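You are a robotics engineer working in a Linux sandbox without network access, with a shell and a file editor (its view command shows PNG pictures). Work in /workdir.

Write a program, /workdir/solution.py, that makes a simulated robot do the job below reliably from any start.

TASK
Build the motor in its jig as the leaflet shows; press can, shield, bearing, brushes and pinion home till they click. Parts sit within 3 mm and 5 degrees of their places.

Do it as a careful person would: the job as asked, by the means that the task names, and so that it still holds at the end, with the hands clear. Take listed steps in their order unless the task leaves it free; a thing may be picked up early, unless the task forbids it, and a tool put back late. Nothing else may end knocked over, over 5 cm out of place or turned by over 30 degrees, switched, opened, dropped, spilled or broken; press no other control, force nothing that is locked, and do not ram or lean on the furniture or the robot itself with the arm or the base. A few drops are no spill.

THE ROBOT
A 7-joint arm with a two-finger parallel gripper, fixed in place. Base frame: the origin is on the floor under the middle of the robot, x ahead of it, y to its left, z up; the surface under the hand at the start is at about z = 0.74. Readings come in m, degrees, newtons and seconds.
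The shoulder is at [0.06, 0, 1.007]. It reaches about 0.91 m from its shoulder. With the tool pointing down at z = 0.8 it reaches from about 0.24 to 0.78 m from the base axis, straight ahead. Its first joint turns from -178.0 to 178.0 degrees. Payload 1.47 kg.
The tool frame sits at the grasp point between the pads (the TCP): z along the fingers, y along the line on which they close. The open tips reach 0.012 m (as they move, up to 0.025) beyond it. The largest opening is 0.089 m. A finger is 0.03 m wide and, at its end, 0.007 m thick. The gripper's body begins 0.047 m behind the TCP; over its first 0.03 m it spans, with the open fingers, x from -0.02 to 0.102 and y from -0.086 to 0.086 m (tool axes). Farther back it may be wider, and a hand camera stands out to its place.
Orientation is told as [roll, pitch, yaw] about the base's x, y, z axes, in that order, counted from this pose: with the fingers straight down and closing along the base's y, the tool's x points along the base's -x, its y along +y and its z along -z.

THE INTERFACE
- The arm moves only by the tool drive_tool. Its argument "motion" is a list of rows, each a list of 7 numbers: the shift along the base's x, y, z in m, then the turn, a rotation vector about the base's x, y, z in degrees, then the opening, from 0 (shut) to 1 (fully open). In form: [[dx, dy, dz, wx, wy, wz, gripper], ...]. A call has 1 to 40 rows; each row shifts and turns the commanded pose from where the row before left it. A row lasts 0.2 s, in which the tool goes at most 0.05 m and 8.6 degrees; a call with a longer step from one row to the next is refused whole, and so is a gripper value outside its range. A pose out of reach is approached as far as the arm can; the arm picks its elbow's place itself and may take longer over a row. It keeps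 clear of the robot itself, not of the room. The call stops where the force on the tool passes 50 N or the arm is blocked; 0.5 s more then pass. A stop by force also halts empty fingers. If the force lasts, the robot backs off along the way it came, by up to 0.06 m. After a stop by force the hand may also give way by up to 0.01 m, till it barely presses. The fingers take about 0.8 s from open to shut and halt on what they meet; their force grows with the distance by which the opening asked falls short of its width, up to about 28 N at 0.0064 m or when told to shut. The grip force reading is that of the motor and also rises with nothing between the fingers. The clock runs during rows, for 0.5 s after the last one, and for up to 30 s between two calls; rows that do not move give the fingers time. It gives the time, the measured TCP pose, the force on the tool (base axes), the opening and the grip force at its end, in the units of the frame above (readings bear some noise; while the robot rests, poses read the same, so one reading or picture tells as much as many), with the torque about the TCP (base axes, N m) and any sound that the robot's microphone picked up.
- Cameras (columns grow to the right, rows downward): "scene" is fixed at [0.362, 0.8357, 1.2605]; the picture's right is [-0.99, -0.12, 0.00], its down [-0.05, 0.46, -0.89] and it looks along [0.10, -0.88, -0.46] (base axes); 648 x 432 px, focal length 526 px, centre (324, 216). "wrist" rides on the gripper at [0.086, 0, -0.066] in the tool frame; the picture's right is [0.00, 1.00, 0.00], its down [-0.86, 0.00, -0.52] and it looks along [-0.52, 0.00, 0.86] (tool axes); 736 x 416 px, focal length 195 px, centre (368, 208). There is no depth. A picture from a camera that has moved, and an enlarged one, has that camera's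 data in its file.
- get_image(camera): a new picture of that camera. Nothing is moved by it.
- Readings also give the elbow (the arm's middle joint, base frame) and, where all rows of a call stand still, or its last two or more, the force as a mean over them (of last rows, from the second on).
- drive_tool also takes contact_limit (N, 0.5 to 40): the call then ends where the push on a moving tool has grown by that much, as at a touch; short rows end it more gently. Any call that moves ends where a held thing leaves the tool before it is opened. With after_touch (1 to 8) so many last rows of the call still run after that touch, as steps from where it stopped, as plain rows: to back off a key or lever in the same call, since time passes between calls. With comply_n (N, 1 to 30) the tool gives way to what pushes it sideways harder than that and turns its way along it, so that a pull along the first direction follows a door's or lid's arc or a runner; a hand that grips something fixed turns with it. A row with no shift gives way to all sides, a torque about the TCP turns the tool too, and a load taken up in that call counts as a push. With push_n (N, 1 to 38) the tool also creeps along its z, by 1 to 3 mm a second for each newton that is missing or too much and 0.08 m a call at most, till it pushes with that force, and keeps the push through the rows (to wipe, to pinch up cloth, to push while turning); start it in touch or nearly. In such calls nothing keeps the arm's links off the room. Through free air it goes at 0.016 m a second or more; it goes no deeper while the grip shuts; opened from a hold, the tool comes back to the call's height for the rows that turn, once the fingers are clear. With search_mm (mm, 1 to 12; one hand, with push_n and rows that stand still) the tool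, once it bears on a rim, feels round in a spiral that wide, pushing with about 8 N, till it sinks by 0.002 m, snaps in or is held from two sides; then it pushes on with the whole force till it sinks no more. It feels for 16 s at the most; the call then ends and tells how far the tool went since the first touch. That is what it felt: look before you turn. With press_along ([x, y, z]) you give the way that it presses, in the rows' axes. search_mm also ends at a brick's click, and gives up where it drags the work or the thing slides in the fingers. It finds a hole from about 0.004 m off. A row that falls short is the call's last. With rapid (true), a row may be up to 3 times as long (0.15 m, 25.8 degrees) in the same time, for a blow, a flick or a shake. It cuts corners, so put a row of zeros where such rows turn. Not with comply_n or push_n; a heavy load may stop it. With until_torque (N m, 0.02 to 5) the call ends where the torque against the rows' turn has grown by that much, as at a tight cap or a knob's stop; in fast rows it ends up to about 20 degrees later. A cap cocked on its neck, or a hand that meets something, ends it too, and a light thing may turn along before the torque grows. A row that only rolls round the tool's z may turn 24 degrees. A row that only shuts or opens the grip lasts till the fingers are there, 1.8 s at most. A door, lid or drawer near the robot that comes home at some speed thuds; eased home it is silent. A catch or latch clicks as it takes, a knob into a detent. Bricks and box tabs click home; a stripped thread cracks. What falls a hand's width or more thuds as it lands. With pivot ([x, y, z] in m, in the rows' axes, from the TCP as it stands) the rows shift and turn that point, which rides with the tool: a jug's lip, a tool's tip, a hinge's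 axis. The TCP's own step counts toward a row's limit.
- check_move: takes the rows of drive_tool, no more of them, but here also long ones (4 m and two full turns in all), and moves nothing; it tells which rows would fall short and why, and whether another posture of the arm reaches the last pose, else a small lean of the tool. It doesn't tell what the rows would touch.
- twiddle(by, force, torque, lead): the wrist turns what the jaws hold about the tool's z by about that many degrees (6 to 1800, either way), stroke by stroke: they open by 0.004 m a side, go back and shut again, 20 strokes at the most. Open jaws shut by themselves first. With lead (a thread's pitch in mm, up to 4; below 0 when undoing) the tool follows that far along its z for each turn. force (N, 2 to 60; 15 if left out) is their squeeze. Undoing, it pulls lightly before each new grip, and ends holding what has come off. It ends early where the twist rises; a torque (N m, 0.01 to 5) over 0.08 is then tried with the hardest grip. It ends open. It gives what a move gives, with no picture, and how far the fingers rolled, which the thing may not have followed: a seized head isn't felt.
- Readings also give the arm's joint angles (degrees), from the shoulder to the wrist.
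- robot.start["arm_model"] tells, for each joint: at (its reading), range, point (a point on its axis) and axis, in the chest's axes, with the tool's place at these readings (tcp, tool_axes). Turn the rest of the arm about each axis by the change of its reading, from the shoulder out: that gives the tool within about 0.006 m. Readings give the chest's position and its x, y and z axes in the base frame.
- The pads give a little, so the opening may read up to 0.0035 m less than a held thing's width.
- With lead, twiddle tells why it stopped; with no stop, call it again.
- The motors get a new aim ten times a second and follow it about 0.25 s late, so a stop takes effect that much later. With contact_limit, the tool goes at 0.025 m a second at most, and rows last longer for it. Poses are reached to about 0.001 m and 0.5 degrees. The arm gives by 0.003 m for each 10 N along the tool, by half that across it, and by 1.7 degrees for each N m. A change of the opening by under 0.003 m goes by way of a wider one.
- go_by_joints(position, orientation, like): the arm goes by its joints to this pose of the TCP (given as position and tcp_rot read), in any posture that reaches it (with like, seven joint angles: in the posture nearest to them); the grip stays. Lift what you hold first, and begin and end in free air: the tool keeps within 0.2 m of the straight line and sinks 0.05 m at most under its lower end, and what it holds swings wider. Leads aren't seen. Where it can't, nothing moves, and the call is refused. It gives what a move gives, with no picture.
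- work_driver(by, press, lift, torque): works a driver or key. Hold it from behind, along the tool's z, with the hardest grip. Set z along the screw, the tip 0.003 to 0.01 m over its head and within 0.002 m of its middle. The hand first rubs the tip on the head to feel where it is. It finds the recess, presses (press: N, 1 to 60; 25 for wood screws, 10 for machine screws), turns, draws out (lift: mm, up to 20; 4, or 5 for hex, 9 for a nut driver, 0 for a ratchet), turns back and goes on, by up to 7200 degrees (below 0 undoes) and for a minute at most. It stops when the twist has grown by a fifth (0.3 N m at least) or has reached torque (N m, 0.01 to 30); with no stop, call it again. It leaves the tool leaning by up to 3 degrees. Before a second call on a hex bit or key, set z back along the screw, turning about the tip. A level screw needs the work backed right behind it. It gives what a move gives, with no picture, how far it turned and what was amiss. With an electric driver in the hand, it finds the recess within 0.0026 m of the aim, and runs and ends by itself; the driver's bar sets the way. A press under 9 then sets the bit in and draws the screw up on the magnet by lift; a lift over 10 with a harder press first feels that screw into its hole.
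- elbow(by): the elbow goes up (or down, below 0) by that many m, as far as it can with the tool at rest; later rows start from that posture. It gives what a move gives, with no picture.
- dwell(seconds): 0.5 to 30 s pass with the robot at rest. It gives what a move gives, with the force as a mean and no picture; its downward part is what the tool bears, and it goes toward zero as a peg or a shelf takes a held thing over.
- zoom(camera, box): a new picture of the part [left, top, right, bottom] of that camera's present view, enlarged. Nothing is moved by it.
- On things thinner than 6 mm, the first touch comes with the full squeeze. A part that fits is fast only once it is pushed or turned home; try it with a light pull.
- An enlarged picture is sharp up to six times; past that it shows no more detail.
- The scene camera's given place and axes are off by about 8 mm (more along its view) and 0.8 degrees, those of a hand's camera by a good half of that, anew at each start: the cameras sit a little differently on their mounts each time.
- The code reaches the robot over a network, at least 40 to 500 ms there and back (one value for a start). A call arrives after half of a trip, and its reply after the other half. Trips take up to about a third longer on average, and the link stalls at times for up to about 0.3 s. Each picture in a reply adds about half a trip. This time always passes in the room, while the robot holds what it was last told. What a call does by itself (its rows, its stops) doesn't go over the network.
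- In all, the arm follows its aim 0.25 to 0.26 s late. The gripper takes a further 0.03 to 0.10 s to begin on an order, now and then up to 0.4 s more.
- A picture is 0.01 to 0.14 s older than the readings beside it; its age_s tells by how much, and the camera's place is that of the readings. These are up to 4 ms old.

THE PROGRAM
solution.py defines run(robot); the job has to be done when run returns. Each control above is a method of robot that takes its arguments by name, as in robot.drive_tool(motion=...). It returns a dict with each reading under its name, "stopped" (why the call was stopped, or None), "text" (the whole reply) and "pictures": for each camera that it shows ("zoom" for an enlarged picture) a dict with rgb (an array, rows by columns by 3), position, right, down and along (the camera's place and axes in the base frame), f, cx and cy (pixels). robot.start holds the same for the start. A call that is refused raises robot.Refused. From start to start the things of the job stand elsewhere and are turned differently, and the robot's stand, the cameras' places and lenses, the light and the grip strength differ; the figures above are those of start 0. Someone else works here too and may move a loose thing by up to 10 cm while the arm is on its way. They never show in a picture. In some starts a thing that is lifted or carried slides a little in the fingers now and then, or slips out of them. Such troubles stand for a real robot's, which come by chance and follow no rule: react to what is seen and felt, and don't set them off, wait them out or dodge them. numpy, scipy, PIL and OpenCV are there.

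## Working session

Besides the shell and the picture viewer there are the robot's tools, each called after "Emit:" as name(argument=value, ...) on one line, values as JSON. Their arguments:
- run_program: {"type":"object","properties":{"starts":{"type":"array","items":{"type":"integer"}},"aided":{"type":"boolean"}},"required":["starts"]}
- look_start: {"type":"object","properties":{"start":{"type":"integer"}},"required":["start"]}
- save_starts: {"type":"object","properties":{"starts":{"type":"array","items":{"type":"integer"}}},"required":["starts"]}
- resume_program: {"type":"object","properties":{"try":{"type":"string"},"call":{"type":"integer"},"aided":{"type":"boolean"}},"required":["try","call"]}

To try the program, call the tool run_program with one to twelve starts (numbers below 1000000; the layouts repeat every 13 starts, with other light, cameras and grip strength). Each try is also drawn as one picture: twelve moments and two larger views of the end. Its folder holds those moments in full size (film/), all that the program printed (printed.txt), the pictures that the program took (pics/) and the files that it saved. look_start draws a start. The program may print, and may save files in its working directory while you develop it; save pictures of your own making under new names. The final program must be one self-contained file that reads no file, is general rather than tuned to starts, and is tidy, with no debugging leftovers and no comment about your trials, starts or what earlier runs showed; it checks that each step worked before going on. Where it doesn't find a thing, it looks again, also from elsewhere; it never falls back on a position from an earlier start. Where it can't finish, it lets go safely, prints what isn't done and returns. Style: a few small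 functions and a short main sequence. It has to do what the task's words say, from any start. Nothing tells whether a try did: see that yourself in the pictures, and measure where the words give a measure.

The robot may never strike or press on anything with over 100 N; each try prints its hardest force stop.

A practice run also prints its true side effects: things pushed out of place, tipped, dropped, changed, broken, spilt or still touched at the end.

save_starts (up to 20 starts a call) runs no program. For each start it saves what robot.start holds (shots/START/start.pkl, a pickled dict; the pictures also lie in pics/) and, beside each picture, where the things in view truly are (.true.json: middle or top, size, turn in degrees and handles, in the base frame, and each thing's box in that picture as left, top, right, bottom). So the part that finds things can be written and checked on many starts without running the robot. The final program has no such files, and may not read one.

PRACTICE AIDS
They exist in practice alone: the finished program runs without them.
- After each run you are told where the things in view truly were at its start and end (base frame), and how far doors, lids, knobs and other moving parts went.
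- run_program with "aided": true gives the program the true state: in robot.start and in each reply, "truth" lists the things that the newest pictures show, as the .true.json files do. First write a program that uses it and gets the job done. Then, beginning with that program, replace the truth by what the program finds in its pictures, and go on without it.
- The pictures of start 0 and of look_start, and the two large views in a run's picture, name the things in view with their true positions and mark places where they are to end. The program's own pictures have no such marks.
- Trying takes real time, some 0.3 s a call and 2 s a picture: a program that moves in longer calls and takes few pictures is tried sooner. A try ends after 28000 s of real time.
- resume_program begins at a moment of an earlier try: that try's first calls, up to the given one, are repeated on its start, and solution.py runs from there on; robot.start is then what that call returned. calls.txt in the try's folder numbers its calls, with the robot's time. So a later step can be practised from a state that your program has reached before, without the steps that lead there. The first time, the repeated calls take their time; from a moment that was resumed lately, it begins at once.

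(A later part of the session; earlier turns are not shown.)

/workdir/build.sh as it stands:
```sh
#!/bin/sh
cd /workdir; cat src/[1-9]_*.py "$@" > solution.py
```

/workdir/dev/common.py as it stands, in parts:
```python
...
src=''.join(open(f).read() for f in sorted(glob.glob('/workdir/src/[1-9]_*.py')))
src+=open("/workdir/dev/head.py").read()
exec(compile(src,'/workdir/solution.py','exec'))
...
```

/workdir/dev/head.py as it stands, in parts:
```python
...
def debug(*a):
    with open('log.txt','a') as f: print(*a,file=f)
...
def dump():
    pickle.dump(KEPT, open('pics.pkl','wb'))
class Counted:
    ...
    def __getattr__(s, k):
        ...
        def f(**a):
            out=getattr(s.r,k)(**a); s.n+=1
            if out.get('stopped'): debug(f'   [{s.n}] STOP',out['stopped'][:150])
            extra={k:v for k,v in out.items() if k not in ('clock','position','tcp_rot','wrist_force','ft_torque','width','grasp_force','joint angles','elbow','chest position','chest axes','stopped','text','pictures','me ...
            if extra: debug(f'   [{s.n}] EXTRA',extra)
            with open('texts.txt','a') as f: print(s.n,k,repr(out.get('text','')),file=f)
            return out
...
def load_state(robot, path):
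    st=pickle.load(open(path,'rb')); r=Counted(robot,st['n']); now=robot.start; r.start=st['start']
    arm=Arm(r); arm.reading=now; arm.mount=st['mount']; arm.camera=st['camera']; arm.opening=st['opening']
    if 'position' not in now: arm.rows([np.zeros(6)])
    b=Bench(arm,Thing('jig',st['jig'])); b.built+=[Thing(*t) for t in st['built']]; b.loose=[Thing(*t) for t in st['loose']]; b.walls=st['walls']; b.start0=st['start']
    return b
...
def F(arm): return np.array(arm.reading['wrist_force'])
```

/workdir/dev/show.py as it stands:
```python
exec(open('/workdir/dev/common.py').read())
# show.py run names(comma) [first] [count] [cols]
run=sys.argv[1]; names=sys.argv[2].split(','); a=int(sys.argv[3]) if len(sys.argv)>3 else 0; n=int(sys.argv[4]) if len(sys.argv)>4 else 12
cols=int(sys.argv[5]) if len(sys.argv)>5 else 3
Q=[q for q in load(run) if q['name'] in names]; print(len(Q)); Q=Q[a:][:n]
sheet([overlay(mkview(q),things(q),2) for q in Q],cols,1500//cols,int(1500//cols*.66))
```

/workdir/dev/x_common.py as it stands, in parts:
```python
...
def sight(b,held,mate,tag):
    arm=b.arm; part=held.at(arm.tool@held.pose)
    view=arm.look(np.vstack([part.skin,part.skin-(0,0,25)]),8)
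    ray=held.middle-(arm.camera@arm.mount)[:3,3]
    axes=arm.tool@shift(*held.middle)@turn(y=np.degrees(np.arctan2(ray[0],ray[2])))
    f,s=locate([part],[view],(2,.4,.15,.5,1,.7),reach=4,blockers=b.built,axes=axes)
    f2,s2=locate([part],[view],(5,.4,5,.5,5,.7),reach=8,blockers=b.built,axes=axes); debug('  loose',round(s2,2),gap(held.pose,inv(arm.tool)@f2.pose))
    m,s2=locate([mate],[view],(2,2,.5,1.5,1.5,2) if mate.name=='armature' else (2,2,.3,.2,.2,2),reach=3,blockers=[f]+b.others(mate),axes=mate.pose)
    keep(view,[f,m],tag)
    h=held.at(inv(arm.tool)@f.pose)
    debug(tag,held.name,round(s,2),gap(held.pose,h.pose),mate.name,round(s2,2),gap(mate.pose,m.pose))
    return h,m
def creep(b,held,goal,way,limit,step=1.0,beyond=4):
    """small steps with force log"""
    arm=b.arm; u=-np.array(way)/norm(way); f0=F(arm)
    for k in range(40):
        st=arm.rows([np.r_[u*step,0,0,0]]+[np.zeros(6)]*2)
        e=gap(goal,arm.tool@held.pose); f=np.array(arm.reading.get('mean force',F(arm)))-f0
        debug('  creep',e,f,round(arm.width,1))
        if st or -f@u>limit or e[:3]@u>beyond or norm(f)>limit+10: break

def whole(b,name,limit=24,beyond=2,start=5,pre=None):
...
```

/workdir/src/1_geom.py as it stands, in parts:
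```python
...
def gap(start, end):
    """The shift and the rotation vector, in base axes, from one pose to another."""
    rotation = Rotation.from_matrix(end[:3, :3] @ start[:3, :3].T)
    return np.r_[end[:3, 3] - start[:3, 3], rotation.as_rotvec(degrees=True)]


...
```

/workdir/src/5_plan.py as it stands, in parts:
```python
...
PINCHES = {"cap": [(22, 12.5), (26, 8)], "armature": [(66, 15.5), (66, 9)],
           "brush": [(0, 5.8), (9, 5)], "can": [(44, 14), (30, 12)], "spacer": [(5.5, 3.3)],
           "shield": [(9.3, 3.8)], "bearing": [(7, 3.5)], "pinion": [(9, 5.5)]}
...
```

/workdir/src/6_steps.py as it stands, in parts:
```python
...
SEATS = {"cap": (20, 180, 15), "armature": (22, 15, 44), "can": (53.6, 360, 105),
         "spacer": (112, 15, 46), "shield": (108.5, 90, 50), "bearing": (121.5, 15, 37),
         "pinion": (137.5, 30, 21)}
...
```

```bash
cd /workdir && grep -v '  id ' runs/016_start1/log.txt; sed -n 40,44p runs/016_start1/texts.txt; python3 dev/show.py 016_start1 pregrasp,hover,home,after 0 6 2
```

```text
   [256] EXTRA {"joints allow a turn about the tool's z of": [230.0, -120.0]}
   [258] EXTRA {"joints allow a turn about the tool's z of": [150.0, -270.0]}
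   [259] EXTRA {'1.73 times; it has an f, cx and cy of its own': ''}
   [260] EXTRA {"joints allow a turn about the tool's z of": [200.0, -140.0]}
   [261] EXTRA {'3.50 times; it has an f, cx and cy of its own': ''}
study can 59 0.85 [145.8  123.28]
   [262] EXTRA {"joints allow a turn about the tool's z of": [200.0, -140.0]}
   [263] EXTRA {"joints allow a turn about the tool's z of": [50.0, -350.0]}
   [264] EXTRA {'3.75 times; it has an f, cx and cy of its own': ''}
pregrasp can 0.76 [-0.03  0.54  0.01  0.09  0.   -0.35]
   [265] EXTRA {"joints allow a turn about the tool's z of": [50.0, -350.0]}
   [266] EXTRA {"joints allow a turn about the tool's z of": [40.0, -300.0]}
down [ 0.08  0.04 -0.27  0.08 -0.1  -0.24]
settled [ 0.08  0.04 -0.27  0.08 -0.1  -0.24]
   [267] EXTRA {"joints allow a turn about the tool's z of": [40.0, -300.0]}
grip 57.0 27.2 [ 0.38  0.04 -0.07  0.03 -0.18 -0.24] [0.1, -0.9, 1.1]
   [268] EXTRA {"joints allow a turn about the tool's z of": [170.0, -180.0]}
   [269] EXTRA {"joints allow a turn about the tool's z of": [170.0, -180.0]}
   [270] EXTRA {"joints allow a turn about the tool's z of": [170.0, -180.0]}
   [271] EXTRA {"joints allow a turn about the tool's z of": [170.0, -180.0]}
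hover [ 0.41  0.2  -0.81 -0.06  0.25  0.04]
   [272] EXTRA {'2.19 times; it has an f, cx and cy of its own': ''}
  loose 0.64 [-0.78 -0.19  5.35  0.11 -0.31 -0.16]
hover can 0.31 [ 0.39  0.18  0.63  0.1  -0.47 -0.14] armature 0.42 [-0.51 -1.48 -0.02 -0.19 -0.13  0.  ]
   [273] EXTRA {"joints allow a turn about the tool's z of": [170.0, -180.0]}
   [274] EXTRA {"joints allow a turn about the tool's z of": [170.0, -180.0]}
   [275] EXTRA {"joints allow a turn about the tool's z of": [170.0, -180.0]}
   [276] EXTRA {"joints allow a turn about the tool's z of": [180.0, -180.0]}
in [-0.19 -0.42 15.97 -0.    0.03  0.28] [ 1.2 -0.3 -4.3]
   [277] EXTRA {"joints allow a turn about the tool's z of": [180.0, -180.0]}
  creep [-0.18 -0.15 13.67 -0.03  0.13  0.28] [-0.72  0.31  0.67] 57.0
   [278] EXTRA {"joints allow a turn about the tool's z of": [180.0, -180.0]}
  creep [-0.18 -0.15 13.47 -0.03  0.13  0.28] [-0.95  0.51  0.86] 57.0
   [279] EXTRA {"joints allow a turn about the tool's z of": [180.0, -180.0]}
  creep [-0.49 -0.02 11.87 -0.    0.03  0.28] [-0.73 -0.07  0.79] 57.0
   [280] EXTRA {"joints allow a turn about the tool's z of": [180.0, -180.0]}
  creep [-0.29 -0.12 10.47 -0.    0.03  0.38] [-0.65  0.05  0.64] 57.0
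   [281] EXTRA {"joints allow a turn about the tool's z of": [180.0, -180.0]}
  creep [-0.19 -0.12 10.37 -0.    0.03  0.28] [-0.87 -0.02  0.76] 57.0
   [282] EXTRA {"joints allow a turn about the tool's z of": [180.0, -180.0]}
  creep [ 0.1  -0.1   9.77  0.02 -0.06  0.28] [0.03 0.31 1.33] 57.0
   [283] EXTRA {"joints allow a turn about the tool's z of": [180.0, -180.0]}
  creep [-0.2  -0.6   9.27  0.02 -0.06  0.38] [0.06 0.61 2.5 ] 57.0
   [284] EXTRA {"joints allow a turn about the tool's z of": [180.0, -180.0]}
  creep [-0.18 -0.75  7.27 -0.03  0.13  0.28] [-0.25  0.4   2.31] 57.0
   [285] EXTRA {"joints allow a turn about the tool's z of": [180.0, -180.0]}
  creep [-0.18 -0.75  7.37 -0.03  0.13  0.28] [-0.76  0.91  2.26] 57.0
   [286] EXTRA {"joints allow a turn about the tool's z of": [180.0, -180.0]}
  creep [-0.08 -0.65  6.87 -0.03  0.13  0.28] [-0.73  0.53  2.79] 57.0
   [287] EXTRA {"joints allow a turn about the tool's z of": [180.0, -180.0]}
  creep [ 0.22 -0.65  6.47 -0.03  0.13  0.28] [-1.12  0.27  5.46] 57.0
   [288] EXTRA {"joints allow a turn about the tool's z of": [180.0, -180.0], 'heard': 'snap'}
  creep [ 1.11 -0.22  5.57 -0.    0.03  0.38] [1.49 1.3  4.34] 57.0
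   [289] EXTRA {"joints allow a turn about the tool's z of": [180.0, -180.0]}
  creep [ 1.3  -0.3   5.47  0.02 -0.06  0.38] [1.08 0.41 6.99] 57.0
   [290] EXTRA {"joints allow a turn about the tool's z of": [180.0, -180.0]}
  creep [ 1.29 -0.27  5.47  0.05 -0.16  0.38] [-0.22  0.5   8.81] 57.0
   [291] EXTRA {"joints allow a turn about the tool's z of": [180.0, -220.0]}
  creep [ 1.29 -0.28  5.47  0.05 -0.16  0.28] [-0.96  0.47 10.82] 57.0
   [292] EXTRA {"joints allow a turn about the tool's z of": [180.0, -220.0]}
  creep [ 1.29 -0.28  5.47  0.05 -0.16  0.28] [-1.85 -0.12 12.6 ] 57.0
   [293] EXTRA {"joints allow a turn about the tool's z of": [180.0, -220.0]}
  creep [ 1.39 -0.18  5.47  0.05 -0.16  0.28] [-2.37 -0.42 14.13] 57.0
   [294] EXTRA {"joints allow a turn about the tool's z of": [180.0, -220.0]}
  creep [ 1.39 -0.18  5.47  0.05 -0.16  0.28] [-3.36 -0.9  16.32] 57.0
   [295] EXTRA {"joints allow a turn about the tool's z of": [180.0, -220.0]}
  creep [ 1.57 -0.15  5.47  0.08 -0.26  0.28] [-4.79 -1.14 18.25] 57.0
   [296] EXTRA {"joints allow a turn about the tool's z of": [180.0, -220.0]}
  creep [ 1.57 -0.15  5.47  0.08 -0.26  0.28] [-3.81 -1.76 19.2 ] 57.0
   [297] EXTRA {"joints allow a turn about the tool's z of": [180.0, -220.0]}
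  creep [ 1.66 -0.03  5.48  0.1  -0.35  0.28] [-4.97 -2.35 21.14] 57.0
   [298] EXTRA {"joints allow a turn about the tool's z of": [180.0, -220.0]}
  creep [ 2.16 -0.03  4.88  0.1  -0.35  0.18] [-5.34 -2.13 22.16] 57.0
   [299] EXTRA {"joints allow a turn about the tool's z of": [180.0, -220.0]}
  creep [ 2.77  0.11  2.98  0.03 -0.48  0.27] [-4.27 -2.03 21.02] 57.0
   [300] EXTRA {"joints allow a turn about the tool's z of": [180.0, -220.0]}
  creep [ 2.75  0.19  2.88  0.13 -0.45  0.28] [-4.53 -1.05 22.02] 57.0
   [301] EXTRA {"joints allow a turn about the tool's z of": [180.0, -220.0]}
  creep [ 2.75  0.19  2.78  0.13 -0.45  0.28] [-4.49 -1.29 21.74] 57.0
   [302] EXTRA {"joints allow a turn about the tool's z of": [180.0, -220.0]}
  creep [ 3.21  0.41  1.18  0.25 -0.52  0.28] [-3.99 -1.28 21.67] 57.0
   [303] EXTRA {"joints allow a turn about the tool's z of": [210.0, -220.0]}
  creep [ 3.11  0.51 -0.22  0.25 -0.52  0.28] [-4.2  -1.02 21.5 ] 57.0
   [304] EXTRA {"joints allow a turn about the tool's z of": [210.0, -220.0]}
  creep [ 3.03  0.48 -0.22  0.22 -0.43  0.28] [-4.77 -1.32 22.6 ] 57.0
   [305] EXTRA {"joints allow a turn about the tool's z of": [210.0, -220.0]}
  creep [ 3.13  0.58 -0.22  0.22 -0.43  0.28] [-5.9  -1.56 24.14] 57.0
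   [306] EXTRA {"joints allow a turn about the tool's z of": [210.0, -220.0]}
  creep [ 3.13  0.58 -0.22  0.22 -0.43  0.28] [-6.67 -2.24 25.94] 57.0
   [307] EXTRA {"joints allow a turn about the tool's z of": [210.0, -220.0]}
  creep [ 3.13  0.58 -0.22  0.22 -0.43  0.28] [-7.35 -1.96 28.06] 57.0
   [308] EXTRA {"joints allow a turn about the tool's z of": [210.0, -220.0]}
  creep [ 3.13  0.58 -0.32  0.22 -0.43  0.28] [-8.42 -2.72 29.51] 57.0
   [309] EXTRA {"joints allow a turn about the tool's z of": [210.0, -220.0]}
  creep [ 3.21  0.61 -0.32  0.25 -0.52  0.28] [-9.56 -2.87 31.4 ] 57.0
   [310] EXTRA {"joints allow a turn about the tool's z of": [210.0, -220.0]}
  creep [ 3.21  0.61 -0.32  0.25 -0.52  0.28] [-10.46  -3.16  33.4 ] 57.0
   [311] EXTRA {"joints allow a turn about the tool's z of": [210.0, -220.0]}
  creep [ 3.21  0.71 -0.32  0.25 -0.52  0.28] [-11.53  -3.29  35.25] 57.0
   [312] EXTRA {'2.20 times; it has an f, cx and cy of its own': ''}
  loose 0.69 [-2.75 -0.37 -1.12 -0.12 -0.79  0.07]
home can 0.64 [-1.8  -0.27 -1.48 -0.23 -0.39  0.1 ] armature 0.65 [ 0.52  0.07 -0.46 -0.03 -0.33  0.  ]
part [ 1.38  0.49  1.13 -0.07 -0.2   0.17]
   [313] EXTRA {"joints allow a turn about the tool's z of": [180.0, -220.0]}
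opened [ 0.5   0.07  1.34 -0.1  -0.1   0.07]
   [314] EXTRA {"joints allow a turn about the tool's z of": [180.0, -180.0]}
   [315] EXTRA {'2.67 times; it has an f, cx and cy of its own': ''}
after 0.71 [-0.48  0.02  0.92 -0.14  0.44  1.35]
   [316] EXTRA {"joints allow a turn about the tool's z of": [170.0, -170.0]}
STATE can 316
295 drive_tool "clock: 453.2\nposition: [0.54, 0.1497, 0.8509]\ntcp_rot: [0.0, 0.5, -165.0]\nwrist_force: [-3.5, -1.2, 13.5]\nmean force: [-3.59, -1.44, 13.95]\nft_torque: [-0.07, 0.09, 0.0]\nwidth: 0.057\ngrasp_force: 28.0\njoint angles: [19.9, 14.5, -2.7, 119.2, 1.0, 45.9, 1.6]\nelbow: [0.1787, 0.0404, 1.2783]\njoints allow a turn about the tool's z of: [180.0, -220.0]\nchest position: [-0.0004, -0.0002, 1.007]\nchest axes: [[1.0, 0.0, 0.0003], [0.0, 1.0, 0.0001], [-0.0003, -0.0001, 1.0]]"
296 drive_tool "clock: 454.5\nposition: [0.54, 0.1497, 0.8509]\ntcp_rot: [0.0, 0.5, -165.0]\nwrist_force: [-3.4, -1.5, 14.7]\nmean force: [-2.61, -2.06, 14.9]\nft_torque: [0.01, 0.09, 0.02]\nwidth: 0.057\ngrasp_force: 27.2\njoint angles: [19.9, 14.5, -2.7, 119.3, 0.9, 45.7, 1.7]\nelbow: [0.1771, 0.0384, 1.2805]\njoints allow a turn about the tool's z of: [180.0, -220.0]\nchest position: [-0.0004, -0.0002, 1.007]\nchest axes: [[1.0, 0.0, 0.0003], [0.0, 1.0, 0.0001], [-0.0003, -0.0001, 1.0]]"
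297 drive_tool "clock: 455.8\nposition: [0.54, 0.1498, 0.8509]\ntcp_rot: [0.0, 0.6, -165.0]\nwrist_force: [-3.8, -1.7, 15.7]\nmean force: [-3.77, -2.65, 16.84]\nft_torque: [-0.05, 0.08, 0.02]\nwidth: 0.057\ngrasp_force: 28.0\njoint angles: [20.0, 14.5, -2.7, 119.3, 0.9, 45.7, 1.7]\nelbow: [0.1771, 0.0384, 1.2805]\njoints allow a turn about the tool's z of: [180.0, -220.0]\nchest position: [-0.0005, -0.0002, 1.007]\nchest axes: [[1.0, 0.0, 0.0004], [0.0, 1.0, 0.0001], [-0.0004, -0.0001, 1.0]]"
298 drive_tool "clock: 457.1\nposition: [0.5405, 0.1498, 0.8503]\ntcp_rot: [0.0, 0.6, -165.1]\nwrist_force: [-4.1, -3.5, 19.6]\nmean force: [-4.14, -2.43, 17.86]\nft_torque: [-0.11, 0.07, -0.01]\nwidth: 0.057\ngrasp_force: 28.1\njoint angles: [20.0, 14.5, -2.7, 119.3, 0.9, 45.6, 1.8]\nelbow: [0.1789, 0.0387, 1.2776]\njoints allow a turn about the tool's z of: [180.0, -220.0]\nchest position: [-0.0005, -0.0002, 1.007]\nchest axes: [[1.0, 0.0, 0.0004], [0.0, 1.0, 0.0002], [-0.0004, -0.0002, 1.0]]"
299 drive_tool "clock: 458.4\nposition: [0.541, 0.15, 0.8484]\ntcp_rot: [0.1, 0.7, -165.0]\nwrist_force: [-2.8, -2.5, 15.9]\nmean force: [-3.07, -2.33, 16.72]\nft_torque: [-0.12, 0.05, -0.04]\nwidth: 0.057\ngrasp_force: 28.0\njoint angles: [20.0, 14.8, -2.7, 119.3, 0.8, 45.2, 1.9]\nelbow: [0.1772, 0.041, 1.2784]\njoints allow a turn about the tool's z of: [180.0, -220.0]\nchest position: [-0.0004, -0.0002, 1.007]\nchest axes: [[1.0, 0.0, 0.0004], [0.0, 1.0, 0.0001], [-0.0004, -0.0001, 1.0]]"
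4
```

View /tmp/a.png

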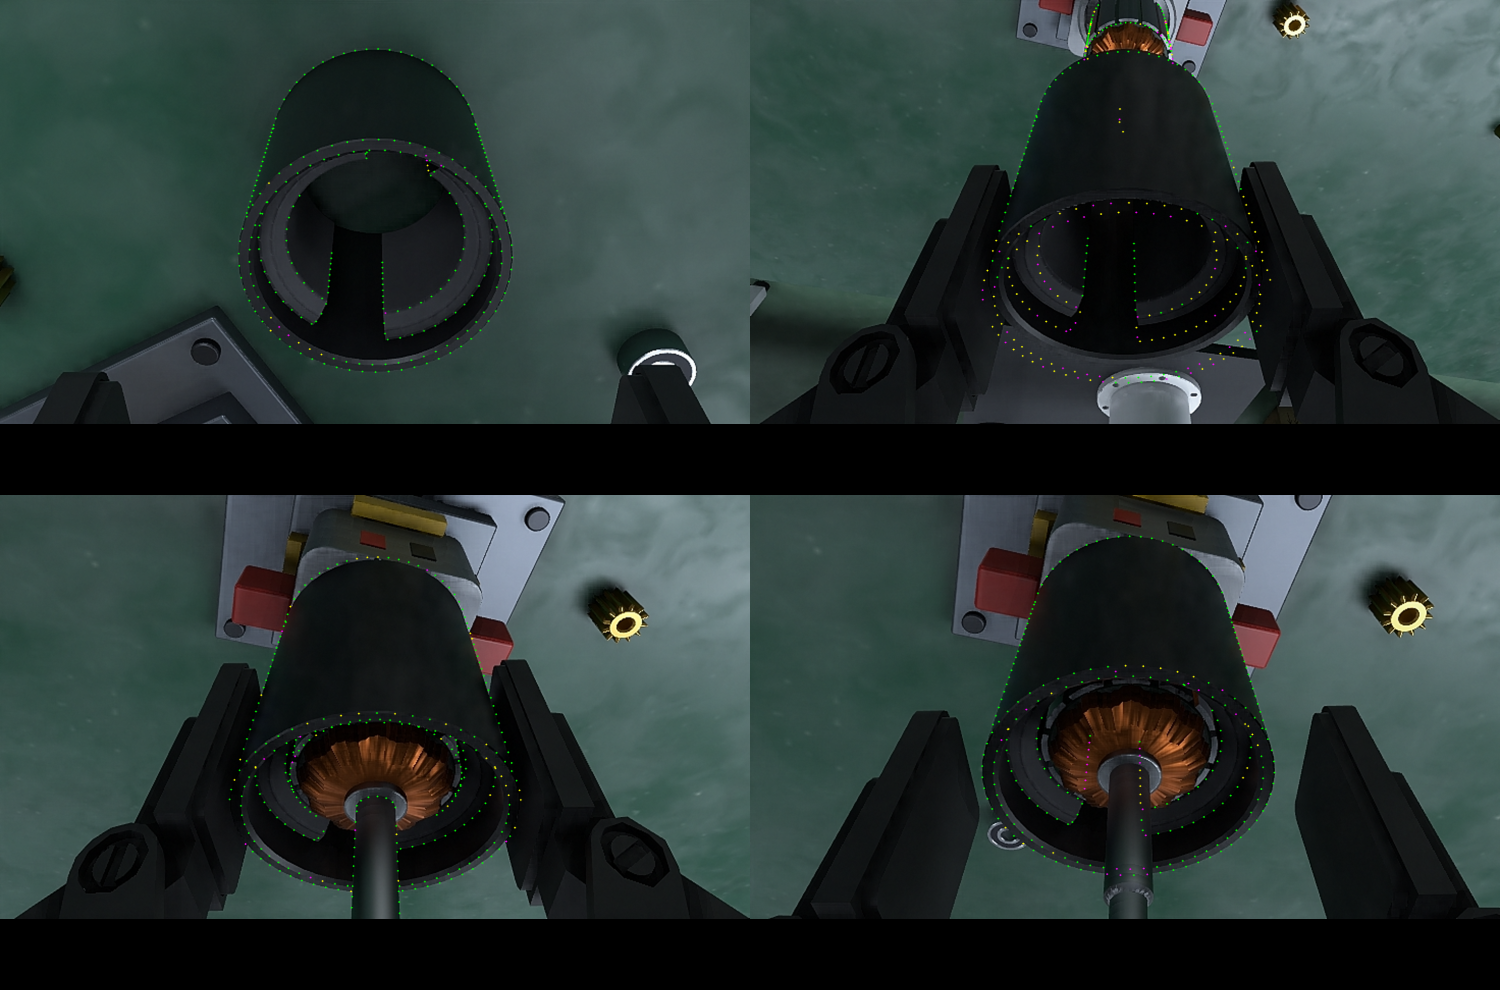

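```bash
cd /workdir
python3 - <<'E'
s=open('dev/head.py').read()
a=s.index("            extra={k:v"); b=s.index("            with open('texts.txt'")
s=s[:a]+"            if out.get('heard'): debug(f'   [{s.n}] HEARD',out['heard'])\n"+s[b:]
open('dev/head.py','w').write(s)
s=open('dev/x_common.py').read()
s=s.replace("debug('  loose',round(s2,2),gap(held.pose,inv(arm.tool)@f2.pose))","debug('  loose',round(s2,2),gap(held.pose,inv(arm.tool)@f2.pose))\n    if s2>s+.1: f,s=f2,s2")
s=s.replace("if st or -f@u>limit","if st or arm.reading.get('heard') and not more.append(1) and 0 or len(more) and more.append(1) or len(more)>4 or -f@u>limit").replace("f0=F(arm)\n","f0=F(arm); more=[]\n")
open('dev/x_common.py','w').write(s)
E
cat > dev/tail_x.py <<'E'

def run(robot):
    try:
        b=load_state(robot,'/workdir/runs/016_start1/state_can.pkl'); arm=b.arm
        whole(b,'spacer',limit=8,beyond=3,start=8)
        whole(b,'shield',limit=20,beyond=3,start=10)
    finally: dump()
E
./build.sh dev/head.py dev/x_common.py dev/tail_x.py
```

```text
(no output)
```

Emit:
resume_program(try="016_start1", call=316)

```text
start 1: the program ran to its end; ended at 600 s after 75 calls; force stops 0; side effects: none; picture: runs/017_start1/film.png
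truly, at the start (base frame, m): brush end cap middle [0.457, 0.281, 0.76], turned -123.0 degrees; wound armature middle [0.662, 0.245, 0.759], turned -165.0 degrees; brass spacer middle [0.506, -0.155, 0.745], turned 3.0 degrees; motor can middle [0.425, 0.067, 0.77], turned 136.0 degrees; front shield middle [0.675, 0.088, 0.749], turned -140.0 degrees; front bearing middle [0.381, 0.174, 0.745], turned -145.0 degrees; brush cartridge middle [0.607, 0.007, 0.747], turned 13.0 degrees; brush cartridge middle [0.586, -0.087, 0.747], turned -2.0 degrees; motor pinion middle [0.547, 0.045, 0.748], turned 100.0 degrees
truly, at the end (base frame, m): brush end cap middle [0.54, 0.15, 0.78], turned 90.0 degrees; wound armature middle [0.54, 0.15, 0.827], turned -47.0 degrees; brass spacer middle [0.54, 0.15, 0.857], turned 108.0 degrees; motor can middle [0.54, 0.15, 0.824], turned -90.0 degrees; front shield middle [0.54, 0.15, 0.859], turned -180.0 degrees; front bearing middle [0.381, 0.174, 0.745], turned -145.0 degrees; brush cartridge middle [0.54, 0.18, 0.783], turned -180.0 degrees; brush cartridge middle [0.54, 0.119, 0.783], turned 0.0 degrees; motor pinion middle [0.547, 0.045, 0.748], turned 100.0 degrees; armature stand middle [0.54, 0.385, 0.756], turned -90.0 degrees; leaflet middle [0.899, 0.017, 0.873], turned -86.0 degrees
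```

```bash
cd /workdir && grep -v '  id ' runs/017_start1/log.txt; python3 dev/show.py 017_start1 pregrasp,hover,home,after 0 8 2
```

```text
pregrasp spacer 0.86 [ 0.61  0.29  0.14  0.03  0.01 -0.  ]
down [ 0.86  0.33  0.69  0.17 -0.21 -0.  ]
settled [ 0.46  0.13 -0.31 -0.23  0.09 -0.  ]
grip 14.0 28.0 [ 0.46  0.13 -0.41 -0.23  0.19 -0.  ] [-0.1, 0.6, 0.6]
hover [ 0.07 -0.45 -0.26  0.17  0.07  0.19]
  loose 0.72 [-0.15  0.01 -0.55  0.04 -0.45 -0.  ]
hover spacer 0.72 [-0.35  0.01 -0.34  0.04 -0.44 -0.  ] armature 0.71 [ 1.58  0.51 -0.19  0.24 -0.65  0.  ]
in [-0.55 -0.82  7.77 -0.02  0.16  0.09] [ 0.3  0.6 -0.2]
  creep [-0.35 -0.82  6.47 -0.02  0.16  0.09] [-0.72 -0.44  0.11] 14.0
  creep [-0.21 -0.71  6.47  0.    0.06  0.09] [-0.48 -0.68  0.18] 14.0
  creep [-0.41 -0.61  5.57  0.    0.06  0.09] [-0.59 -0.44  0.22] 14.0
  creep [-0.35 -0.62  4.27 -0.02  0.16  0.09] [-0.58 -0.66  0.09] 14.0
  creep [ 0.05 -0.62  3.17 -0.02  0.16  0.09] [-0.47 -0.65  0.07] 14.0
  creep [-0.15 -0.62  2.17 -0.02  0.16  0.09] [-0.56 -0.35  0.17] 14.0
  creep [-0.35 -1.02  0.77 -0.02  0.16  0.09] [-0.65 -0.47  0.22] 14.0
  creep [-0.05 -1.12  0.47 -0.02  0.16  0.09] [-0.61 -0.67  1.31] 14.0
  creep [-0.15 -1.02  0.47 -0.02  0.16  0.09] [-0.66 -0.22  2.78] 14.0
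  creep [ 0.19 -0.81  0.47  0.    0.06  0.09] [-0.99 -0.63  4.14] 14.0
  creep [ 0.39 -0.71  0.47  0.    0.06  0.09] [-1.89 -0.32  5.6 ] 14.0
  creep [ 0.54 -0.7   0.37  0.03 -0.03  0.09] [-1.98 -0.42  7.8 ] 14.0
  creep [ 0.88 -0.69  0.27  0.06 -0.13  0.09] [-2.54 -0.43  9.2 ] 14.0
  loose 0.58 [ 0.04 -0.28 -0.12 -0.05 -1.64 -0.  ]
home spacer 0.58 [ 0.02 -0.3   0.08 -0.01 -0.87 -0.  ] armature 0.41 [ 0.45  0.34  0.13  0.32  0.23 -0.  ]
part [ 0.82 -0.4   0.19 -0.18  0.71  0.09]
opened [ 0.72 -0.4   0.19 -0.18  0.71  0.09]
after 0.68 [-0.75 -0.27  0.83 -0.03  0.31  0.09]
STATE spacer 353
pregrasp shield 0.87 [ 0.55  0.21  0.14 -0.01  0.01  0.35]
down [ 1.1   0.58  0.54 -0.18  0.11 -0.14]
settled [-0.    0.98 -0.46  0.3  -0.14 -0.14]
grip 56.9 27.5 [ 0.2   0.98 -0.16  0.19 -0.23 -0.14] [0.1, 0.5, -1.0]
hover [-0.32 -0.25 -0.4   0.08  0.2   0.13]
  loose 0.74 [-0.49 -0.31  0.11  0.04 -0.11 -0.01]
hover shield 0.73 [-0.19 -0.31 -0.14  0.04  0.13 -0.01] armature 0.57 [-0.18  0.01  0.    0.27 -0.08 -0.  ]
in [-0.25 -0.69  9.44 -0.15 -0.22  0.24] [ 0.2  0.1 -0.2]
  creep [-0.15 -0.59  9.24 -0.15 -0.22  0.14] [-0.24 -0.13 -0.82] 56.9
  creep [ 0.05 -0.89  7.64 -0.15 -0.22  0.14] [-0.15  0.24 -0.34] 56.9
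  creep [ 0.05 -0.89  7.64 -0.15 -0.22  0.24] [-0.08 -0.2  -0.35] 56.9
  creep [-0.25 -1.69  5.94 -0.15 -0.22  0.14] [ 0.08  0.47 -0.41] 56.9
  creep [ 0.15 -1.29  5.14 -0.15 -0.22  0.24] [-0.14  0.46 -0.39] 56.9
  creep [ 0.39 -1.02  4.74 -0.22 -0.29  0.24] [-0.19  0.7   1.15] 56.9
  creep [ 0.49 -0.22  3.64 -0.22 -0.29  0.24] [0.   1.54 2.73] 56.9
  creep [ 0.09 -0.32  2.84 -0.22 -0.29  0.24] [0.7  1.58 3.23] 56.9
   [383] HEARD snap, snap
  creep [ 0.25 -0.06  1.24  0.13 -0.22  0.15] [1.31 2.01 2.7 ] 56.9
  creep [ 0.22 -0.09  1.24  0.06 -0.15  0.15] [0.97 1.89 2.35] 56.9
  creep [ 0.15 -0.06  1.24  0.13 -0.22  0.15] [0.76 2.04 3.92] 56.9
  creep [ 0.25 -0.16  1.24  0.13 -0.22  0.25] [-0.85  1.61  7.66] 56.9
  loose 0.76 [ 0.04 -0.32  0.27  0.02 -0.47  0.01]
home shield 0.75 [ 0.12 -0.32  0.21  0.01 -0.37  0.01] armature 0.5 [ 0.14  0.22 -0.25 -0.11  0.14 -0.  ]
part [ 0.12  0.15  1.03 -0.12  0.05  0.23]
opened [0.05 0.12 1.03 0.02 0.19 0.23]
after 0.81 [-0.02 -0.02  0.88 -0.04  0.07  0.14]
STATE shield 391
8
```

View /tmp/a.png

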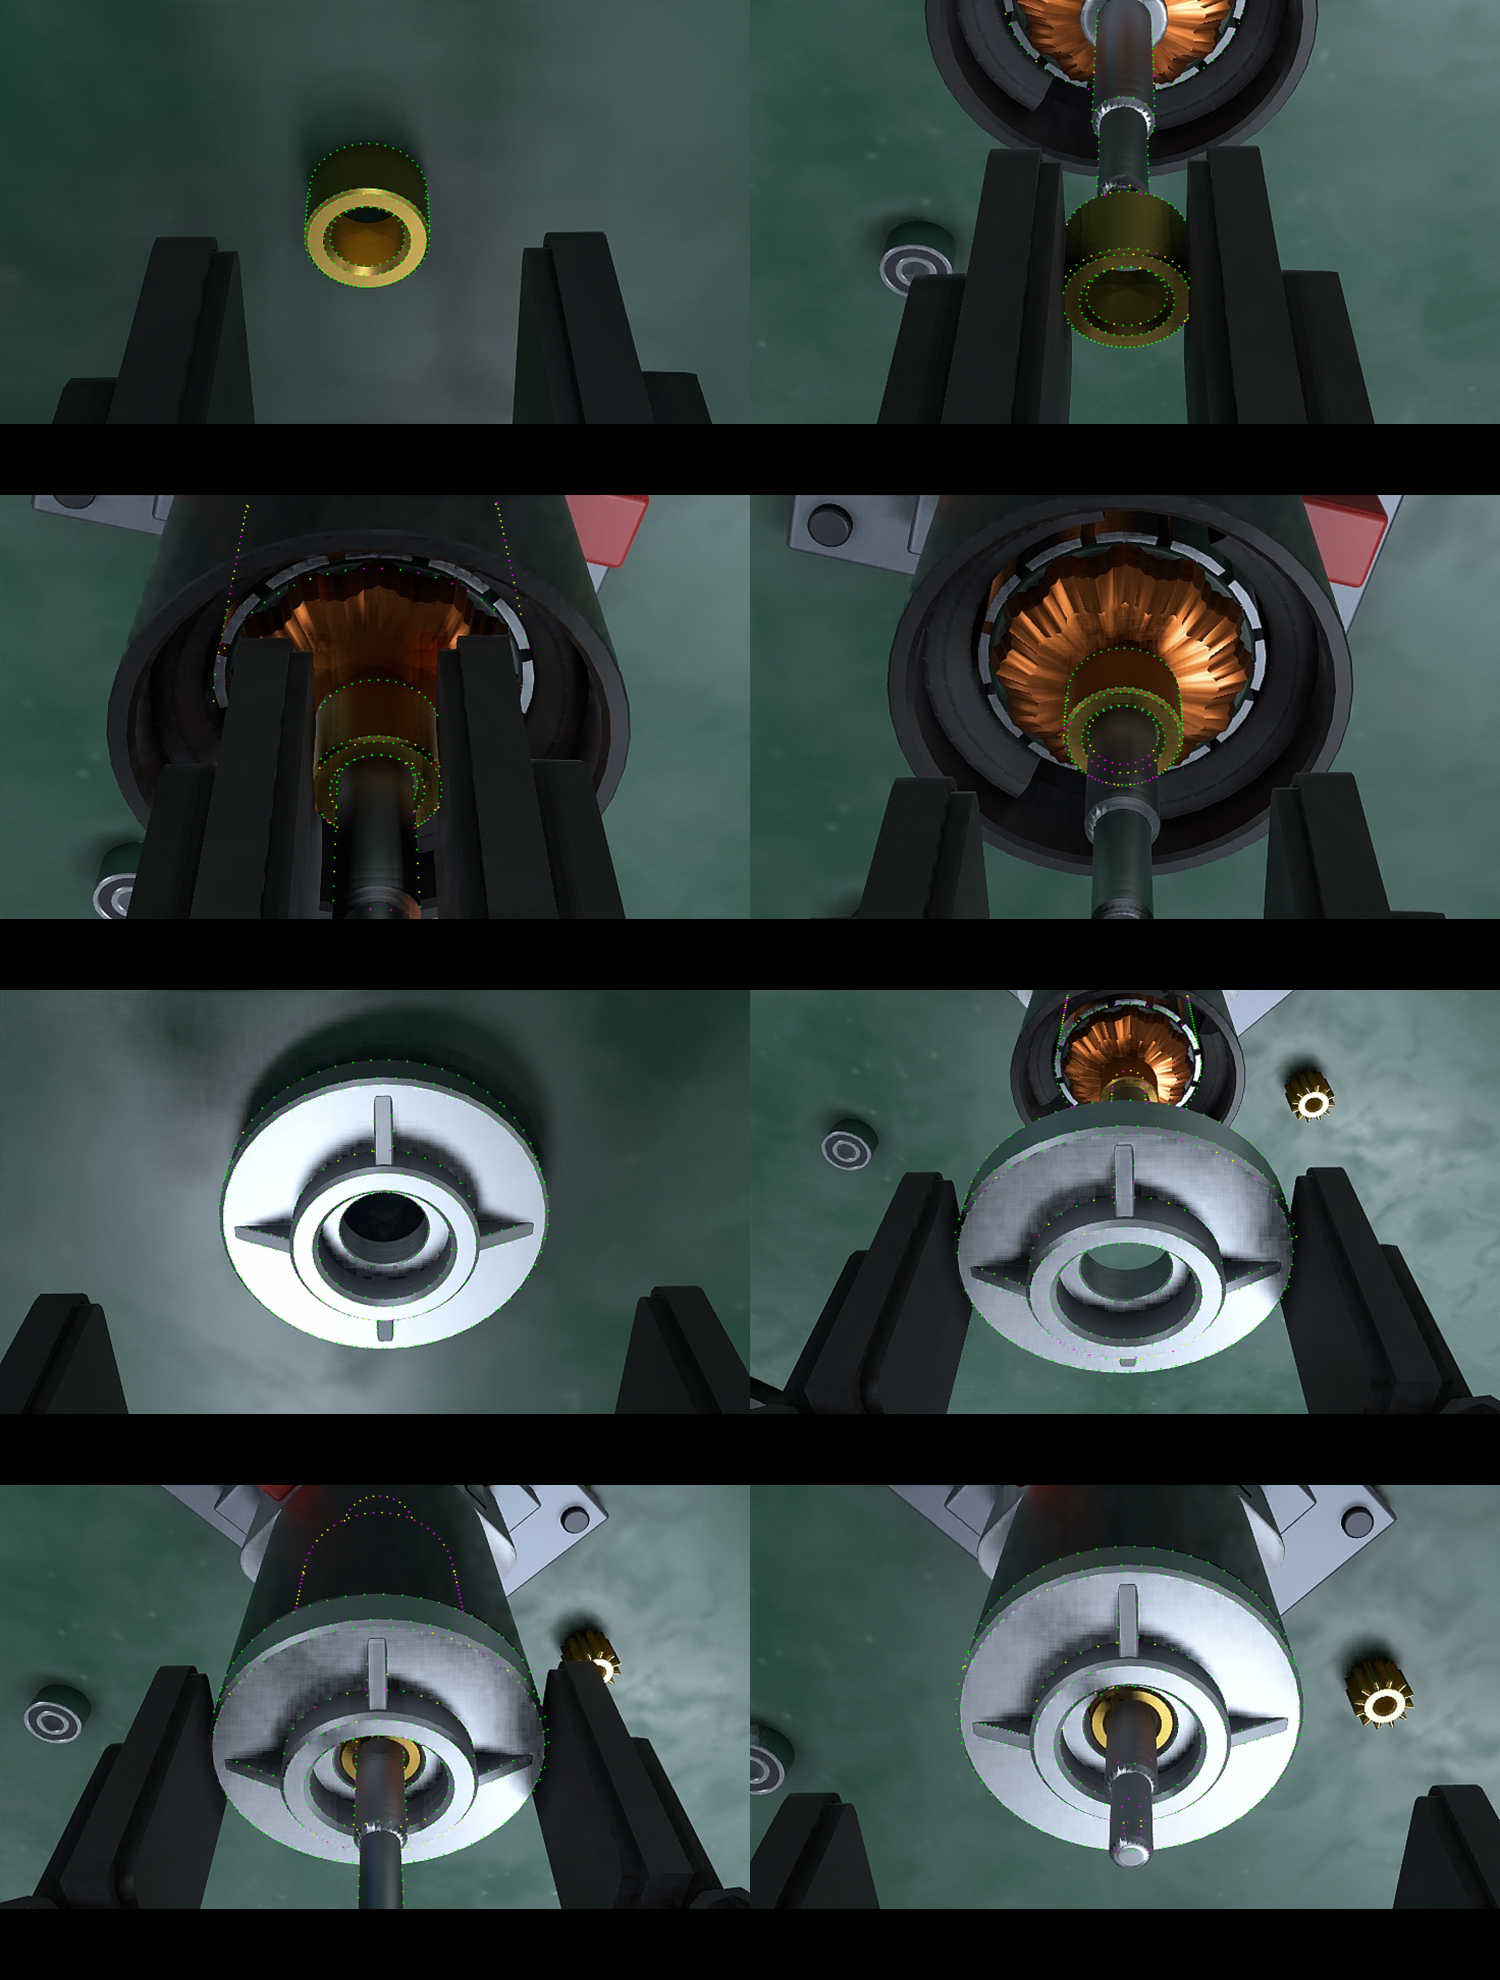

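```bash
cd /workdir
cat > dev/tail_x.py <<'E'

def run(robot):
    try:
        b=load_state(robot,'/workdir/runs/017_start1/state_shield.pkl'); arm=b.arm
        PINCHES['bearing']=[(8.8,2.0)]; SEATS['bearing']=(122.4,15,37); SEATS['pinion']=(138.4,30,21)
        whole(b,'bearing',limit=20,beyond=3,start=10)
        whole(b,'pinion',limit=20,beyond=3,start=16)
    finally: dump()
E
./build.sh dev/head.py dev/x_common.py dev/tail_x.py
```

```text
(no output)
```

Emit:
resume_program(try="017_start1", call=391)

```text
start 1: the program ran to its end; ended at 714 s after 74 calls; force stops 0; side effects: none; picture: runs/018_start1/film.png
truly, at the start (base frame, m): brush end cap middle [0.457, 0.281, 0.76], turned -123.0 degrees; wound armature middle [0.662, 0.245, 0.759], turned -165.0 degrees; brass spacer middle [0.506, -0.155, 0.745], turned 3.0 degrees; motor can middle [0.425, 0.067, 0.77], turned 136.0 degrees; front shield middle [0.675, 0.088, 0.749], turned -140.0 degrees; front bearing middle [0.381, 0.174, 0.745], turned -145.0 degrees; brush cartridge middle [0.607, 0.007, 0.747], turned 13.0 degrees; brush cartridge middle [0.586, -0.087, 0.747], turned -2.0 degrees; motor pinion middle [0.547, 0.045, 0.748], turned 100.0 degrees
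truly, at the end (base frame, m): brush end cap middle [0.54, 0.15, 0.78], turned 90.0 degrees; wound armature middle [0.54, 0.15, 0.827], turned -47.0 degrees; motor can middle [0.54, 0.15, 0.824], turned -90.0 degrees; front shield middle [0.54, 0.15, 0.859], turned -180.0 degrees; front bearing middle [0.54, 0.15, 0.868], turned -39.0 degrees; brush cartridge middle [0.54, 0.18, 0.783], turned -180.0 degrees; brush cartridge middle [0.54, 0.119, 0.783], turned 0.0 degrees; motor pinion middle [0.54, 0.15, 0.886], turned -179.0 degrees; armature stand middle [0.54, 0.385, 0.756], turned -90.0 degrees; leaflet middle [0.899, 0.017, 0.873], turned -86.0 degrees
```

```bash
cd /workdir && grep -v '  id ' runs/018_start1/log.txt; python3 dev/show.py 018_start1 pregrasp,hover,home,after 0 8 3
```

```text
pregrasp bearing 0.86 [0.95 0.53 0.07 0.01 0.01 0.  ]
down [ 0.24 -1.24 -1.25  0.19  0.29  0.  ]
settled [ 0.14  0.36 -0.25 -0.11 -0.11  0.  ]
grip 21.9 28.2 [ 0.14  0.36 -0.25 -0.11 -0.11  0.  ] [-0.5, -0.6, 0.7]
hover [ 0.17 -0.61  0.07  0.05  0.12  0.19]
  loose 0.8 [-0.08 -0.09 -0.32 -0.09 -0.01  0.  ]
hover bearing 0.8 [-0.21 -0.1  -0.2  -0.07 -0.09  0.  ] armature 0.5 [ 0.13 -0.11 -0.06  0.04  0.11 -0.  ]
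in [ 0.04 -0.28 10.57 -0.35 -0.21  0.19] [ 0.6  0.8 -0.1]
  creep [ 0.04 -0.38  9.37 -0.35 -0.21  0.19] [-0.44 -0.68 -0.25] 21.9
  creep [ 0.14 -0.28  8.27 -0.35 -0.21  0.19] [-0.58 -0.66 -0.28] 21.9
  creep [-0.16 -0.38  7.07 -0.35 -0.21  0.19] [-0.55 -0.84 -0.33] 21.9
  creep [-0.06 -0.18  6.07 -0.35 -0.21  0.19] [-0.38 -0.49  0.02] 21.9
  creep [ 0.04 -0.18  4.77 -0.35 -0.21  0.19] [-0.62 -0.69  0.05] 21.9
  creep [ 0.14 -0.18  4.87 -0.35 -0.21  0.19] [-0.16 -0.77 -0.46] 21.9
  creep [-0.06  0.02  3.87 -0.35 -0.21  0.19] [-0.58 -0.72 -0.09] 21.9
  creep [-0.26 -0.18  2.67 -0.35 -0.21  0.19] [-0.56 -0.68 -0.24] 21.9
  creep [-0.16 -0.08  1.37 -0.35 -0.21  0.19] [-0.34 -0.74  0.5 ] 21.9
  creep [-0.06 -0.08  1.17 -0.35 -0.21  0.19] [-0.71 -0.8   1.9 ] 21.9
   [416] HEARD snap
  creep [ 0.22 -0.03  0.37 -0.26 -0.18  0.19] [-0.65 -0.7   2.66] 21.9
  creep [ 0.24  0.02  0.37 -0.35 -0.21  0.19] [-1.76 -0.78  4.49] 21.9
  creep [ 0.34  0.02  0.27 -0.35 -0.21  0.09] [-2.42 -1.39  6.14] 21.9
  creep [ 0.44  0.02  0.27 -0.35 -0.21  0.09] [-3.56 -2.    8.04] 21.9
  loose 0.72 [-0.14 -0.31  0.45  0.06 -0.41  0.  ]
home bearing 0.72 [ 0.18 -0.31  0.18  0.05 -0.11 -0.  ] armature 0.65 [-0.23 -0.15 -0.12 -0.    0.09 -0.  ]
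part [ 0.53  0.36  0.09 -0.33 -0.09  0.09]
opened [ 0.41  0.42  0.1  -0.23 -0.06  0.09]
after 0.76 [0.58 0.34 1.13 0.21 1.26 0.09]
STATE bearing 424
pregrasp pinion 0.7 [ 0.89  0.74  0.07  0.02  0.01 -0.22]
down [-0.5  -1.79  0.   -0.06  0.08  0.  ]
settled [ 0.   -0.19 -0.1   0.01 -0.32  0.01]
grip 18.2 28.4 [ 0.   -0.19 -0.1   0.01 -0.32  0.01] [-0.5, 0.3, 0.2]
hover [-0.25 -0.11 -0.31  0.06 -0.06  0.09]
  loose 0.61 [ 0.67 -0.2  -0.35 -0.18 -0.08  0.11]
hover pinion 0.61 [ 0.09 -0.22  0.12 -0.12 -0.35  0.02] armature 0.62 [ 0.2   0.09 -0.14  0.08  0.23 -0.  ]
in [-0.82 -0.5  15.97 -0.15  0.24  0.07] [ 0.  -0.2 -0.6]
  creep [ 0.08 -1.2  14.97 -0.15  0.24  0.07] [0.03 0.16 0.44] 18.2
  creep [-0.32 -1.1  13.77 -0.15  0.24  0.07] [-0.08  0.09  0.38] 18.2
  creep [-0.22  0.3  12.77 -0.15  0.24  0.07] [0.1  0.12 0.38] 18.2
  creep [-0.92 -0.8  12.77 -0.15  0.24  0.07] [-0.37  0.17  0.71] 18.2
  creep [-0.48 -0.29 12.17 -0.12  0.14  0.07] [0.48 0.52 1.75] 18.2
  creep [-0.52 -0.4   9.97 -0.15  0.24  0.07] [0.28 0.46 0.65] 18.2
  creep [-0.42 -0.4   8.87 -0.15  0.24  0.07] [0.18 0.23 0.39] 18.2
  creep [-0.52 -0.3   7.67 -0.15  0.24  0.07] [0.12 0.41 0.66] 18.2
  creep [-0.32 -0.4   6.67 -0.15  0.24  0.07] [0.   0.38 0.66] 18.2
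  creep [-0.12 -0.2   5.17 -0.15  0.24  0.07] [0.07 0.19 0.22] 18.2
  creep [-0.22 -0.    4.27 -0.15  0.24  0.07] [0.39 0.37 0.57] 18.2
  creep [-0.22 -0.    4.27 -0.15  0.24  0.07] [0.2  0.16 0.55] 18.2
  creep [ 0.08  0.1   2.97 -0.15  0.24  0.07] [-0.35 -0.02  0.34] 18.2
  creep [-0.02 -0.    1.47 -0.15  0.24  0.07] [-0.19  0.21  0.52] 18.2
  creep [-0.02 -0.    0.87 -0.15  0.24  0.07] [-0.32  0.45  0.77] 18.2
  creep [-0.02 -0.1   0.87 -0.15  0.24  0.07] [-0.46  0.34  0.97] 18.2
  creep [-0.02 -0.1   0.67 -0.15  0.24  0.07] [-0.15  0.29  2.65] 18.2
   [457] HEARD snap
  creep [-0.02 -0.   -0.43 -0.15  0.24  0.07] [-0.52 -0.1   4.07] 18.2
  creep [ 0.12  0.11 -0.43 -0.12  0.14  0.07] [-1.62 -0.69  6.22] 18.2
  creep [ 0.14  0.06 -0.43 -0.22  0.12  0.07] [-1.71 -0.21  6.48] 18.2
  creep [ 0.07 -0.08 -0.43 -0.09  0.05  0.07] [-1.52  0.66  8.1 ] 18.2
  loose 0.6 [ 0.75  0.08 -0.72 -0.02 -0.16  0.14]
home pinion 0.59 [-0.08  0.09 -0.04 -0.05 -0.49  0.16] armature 0.03 [0. 0. 0. 0. 0. 0.]
part [ 0.01 -0.19 -0.39 -0.27  0.5  -0.09]
opened [-0.18 -0.21 -0.39 -0.32  0.7  -0.09]
after 0.66 [ 2.12  0.34  2.98 -0.45  1.73  0.55]
STATE pinion 465
8
```

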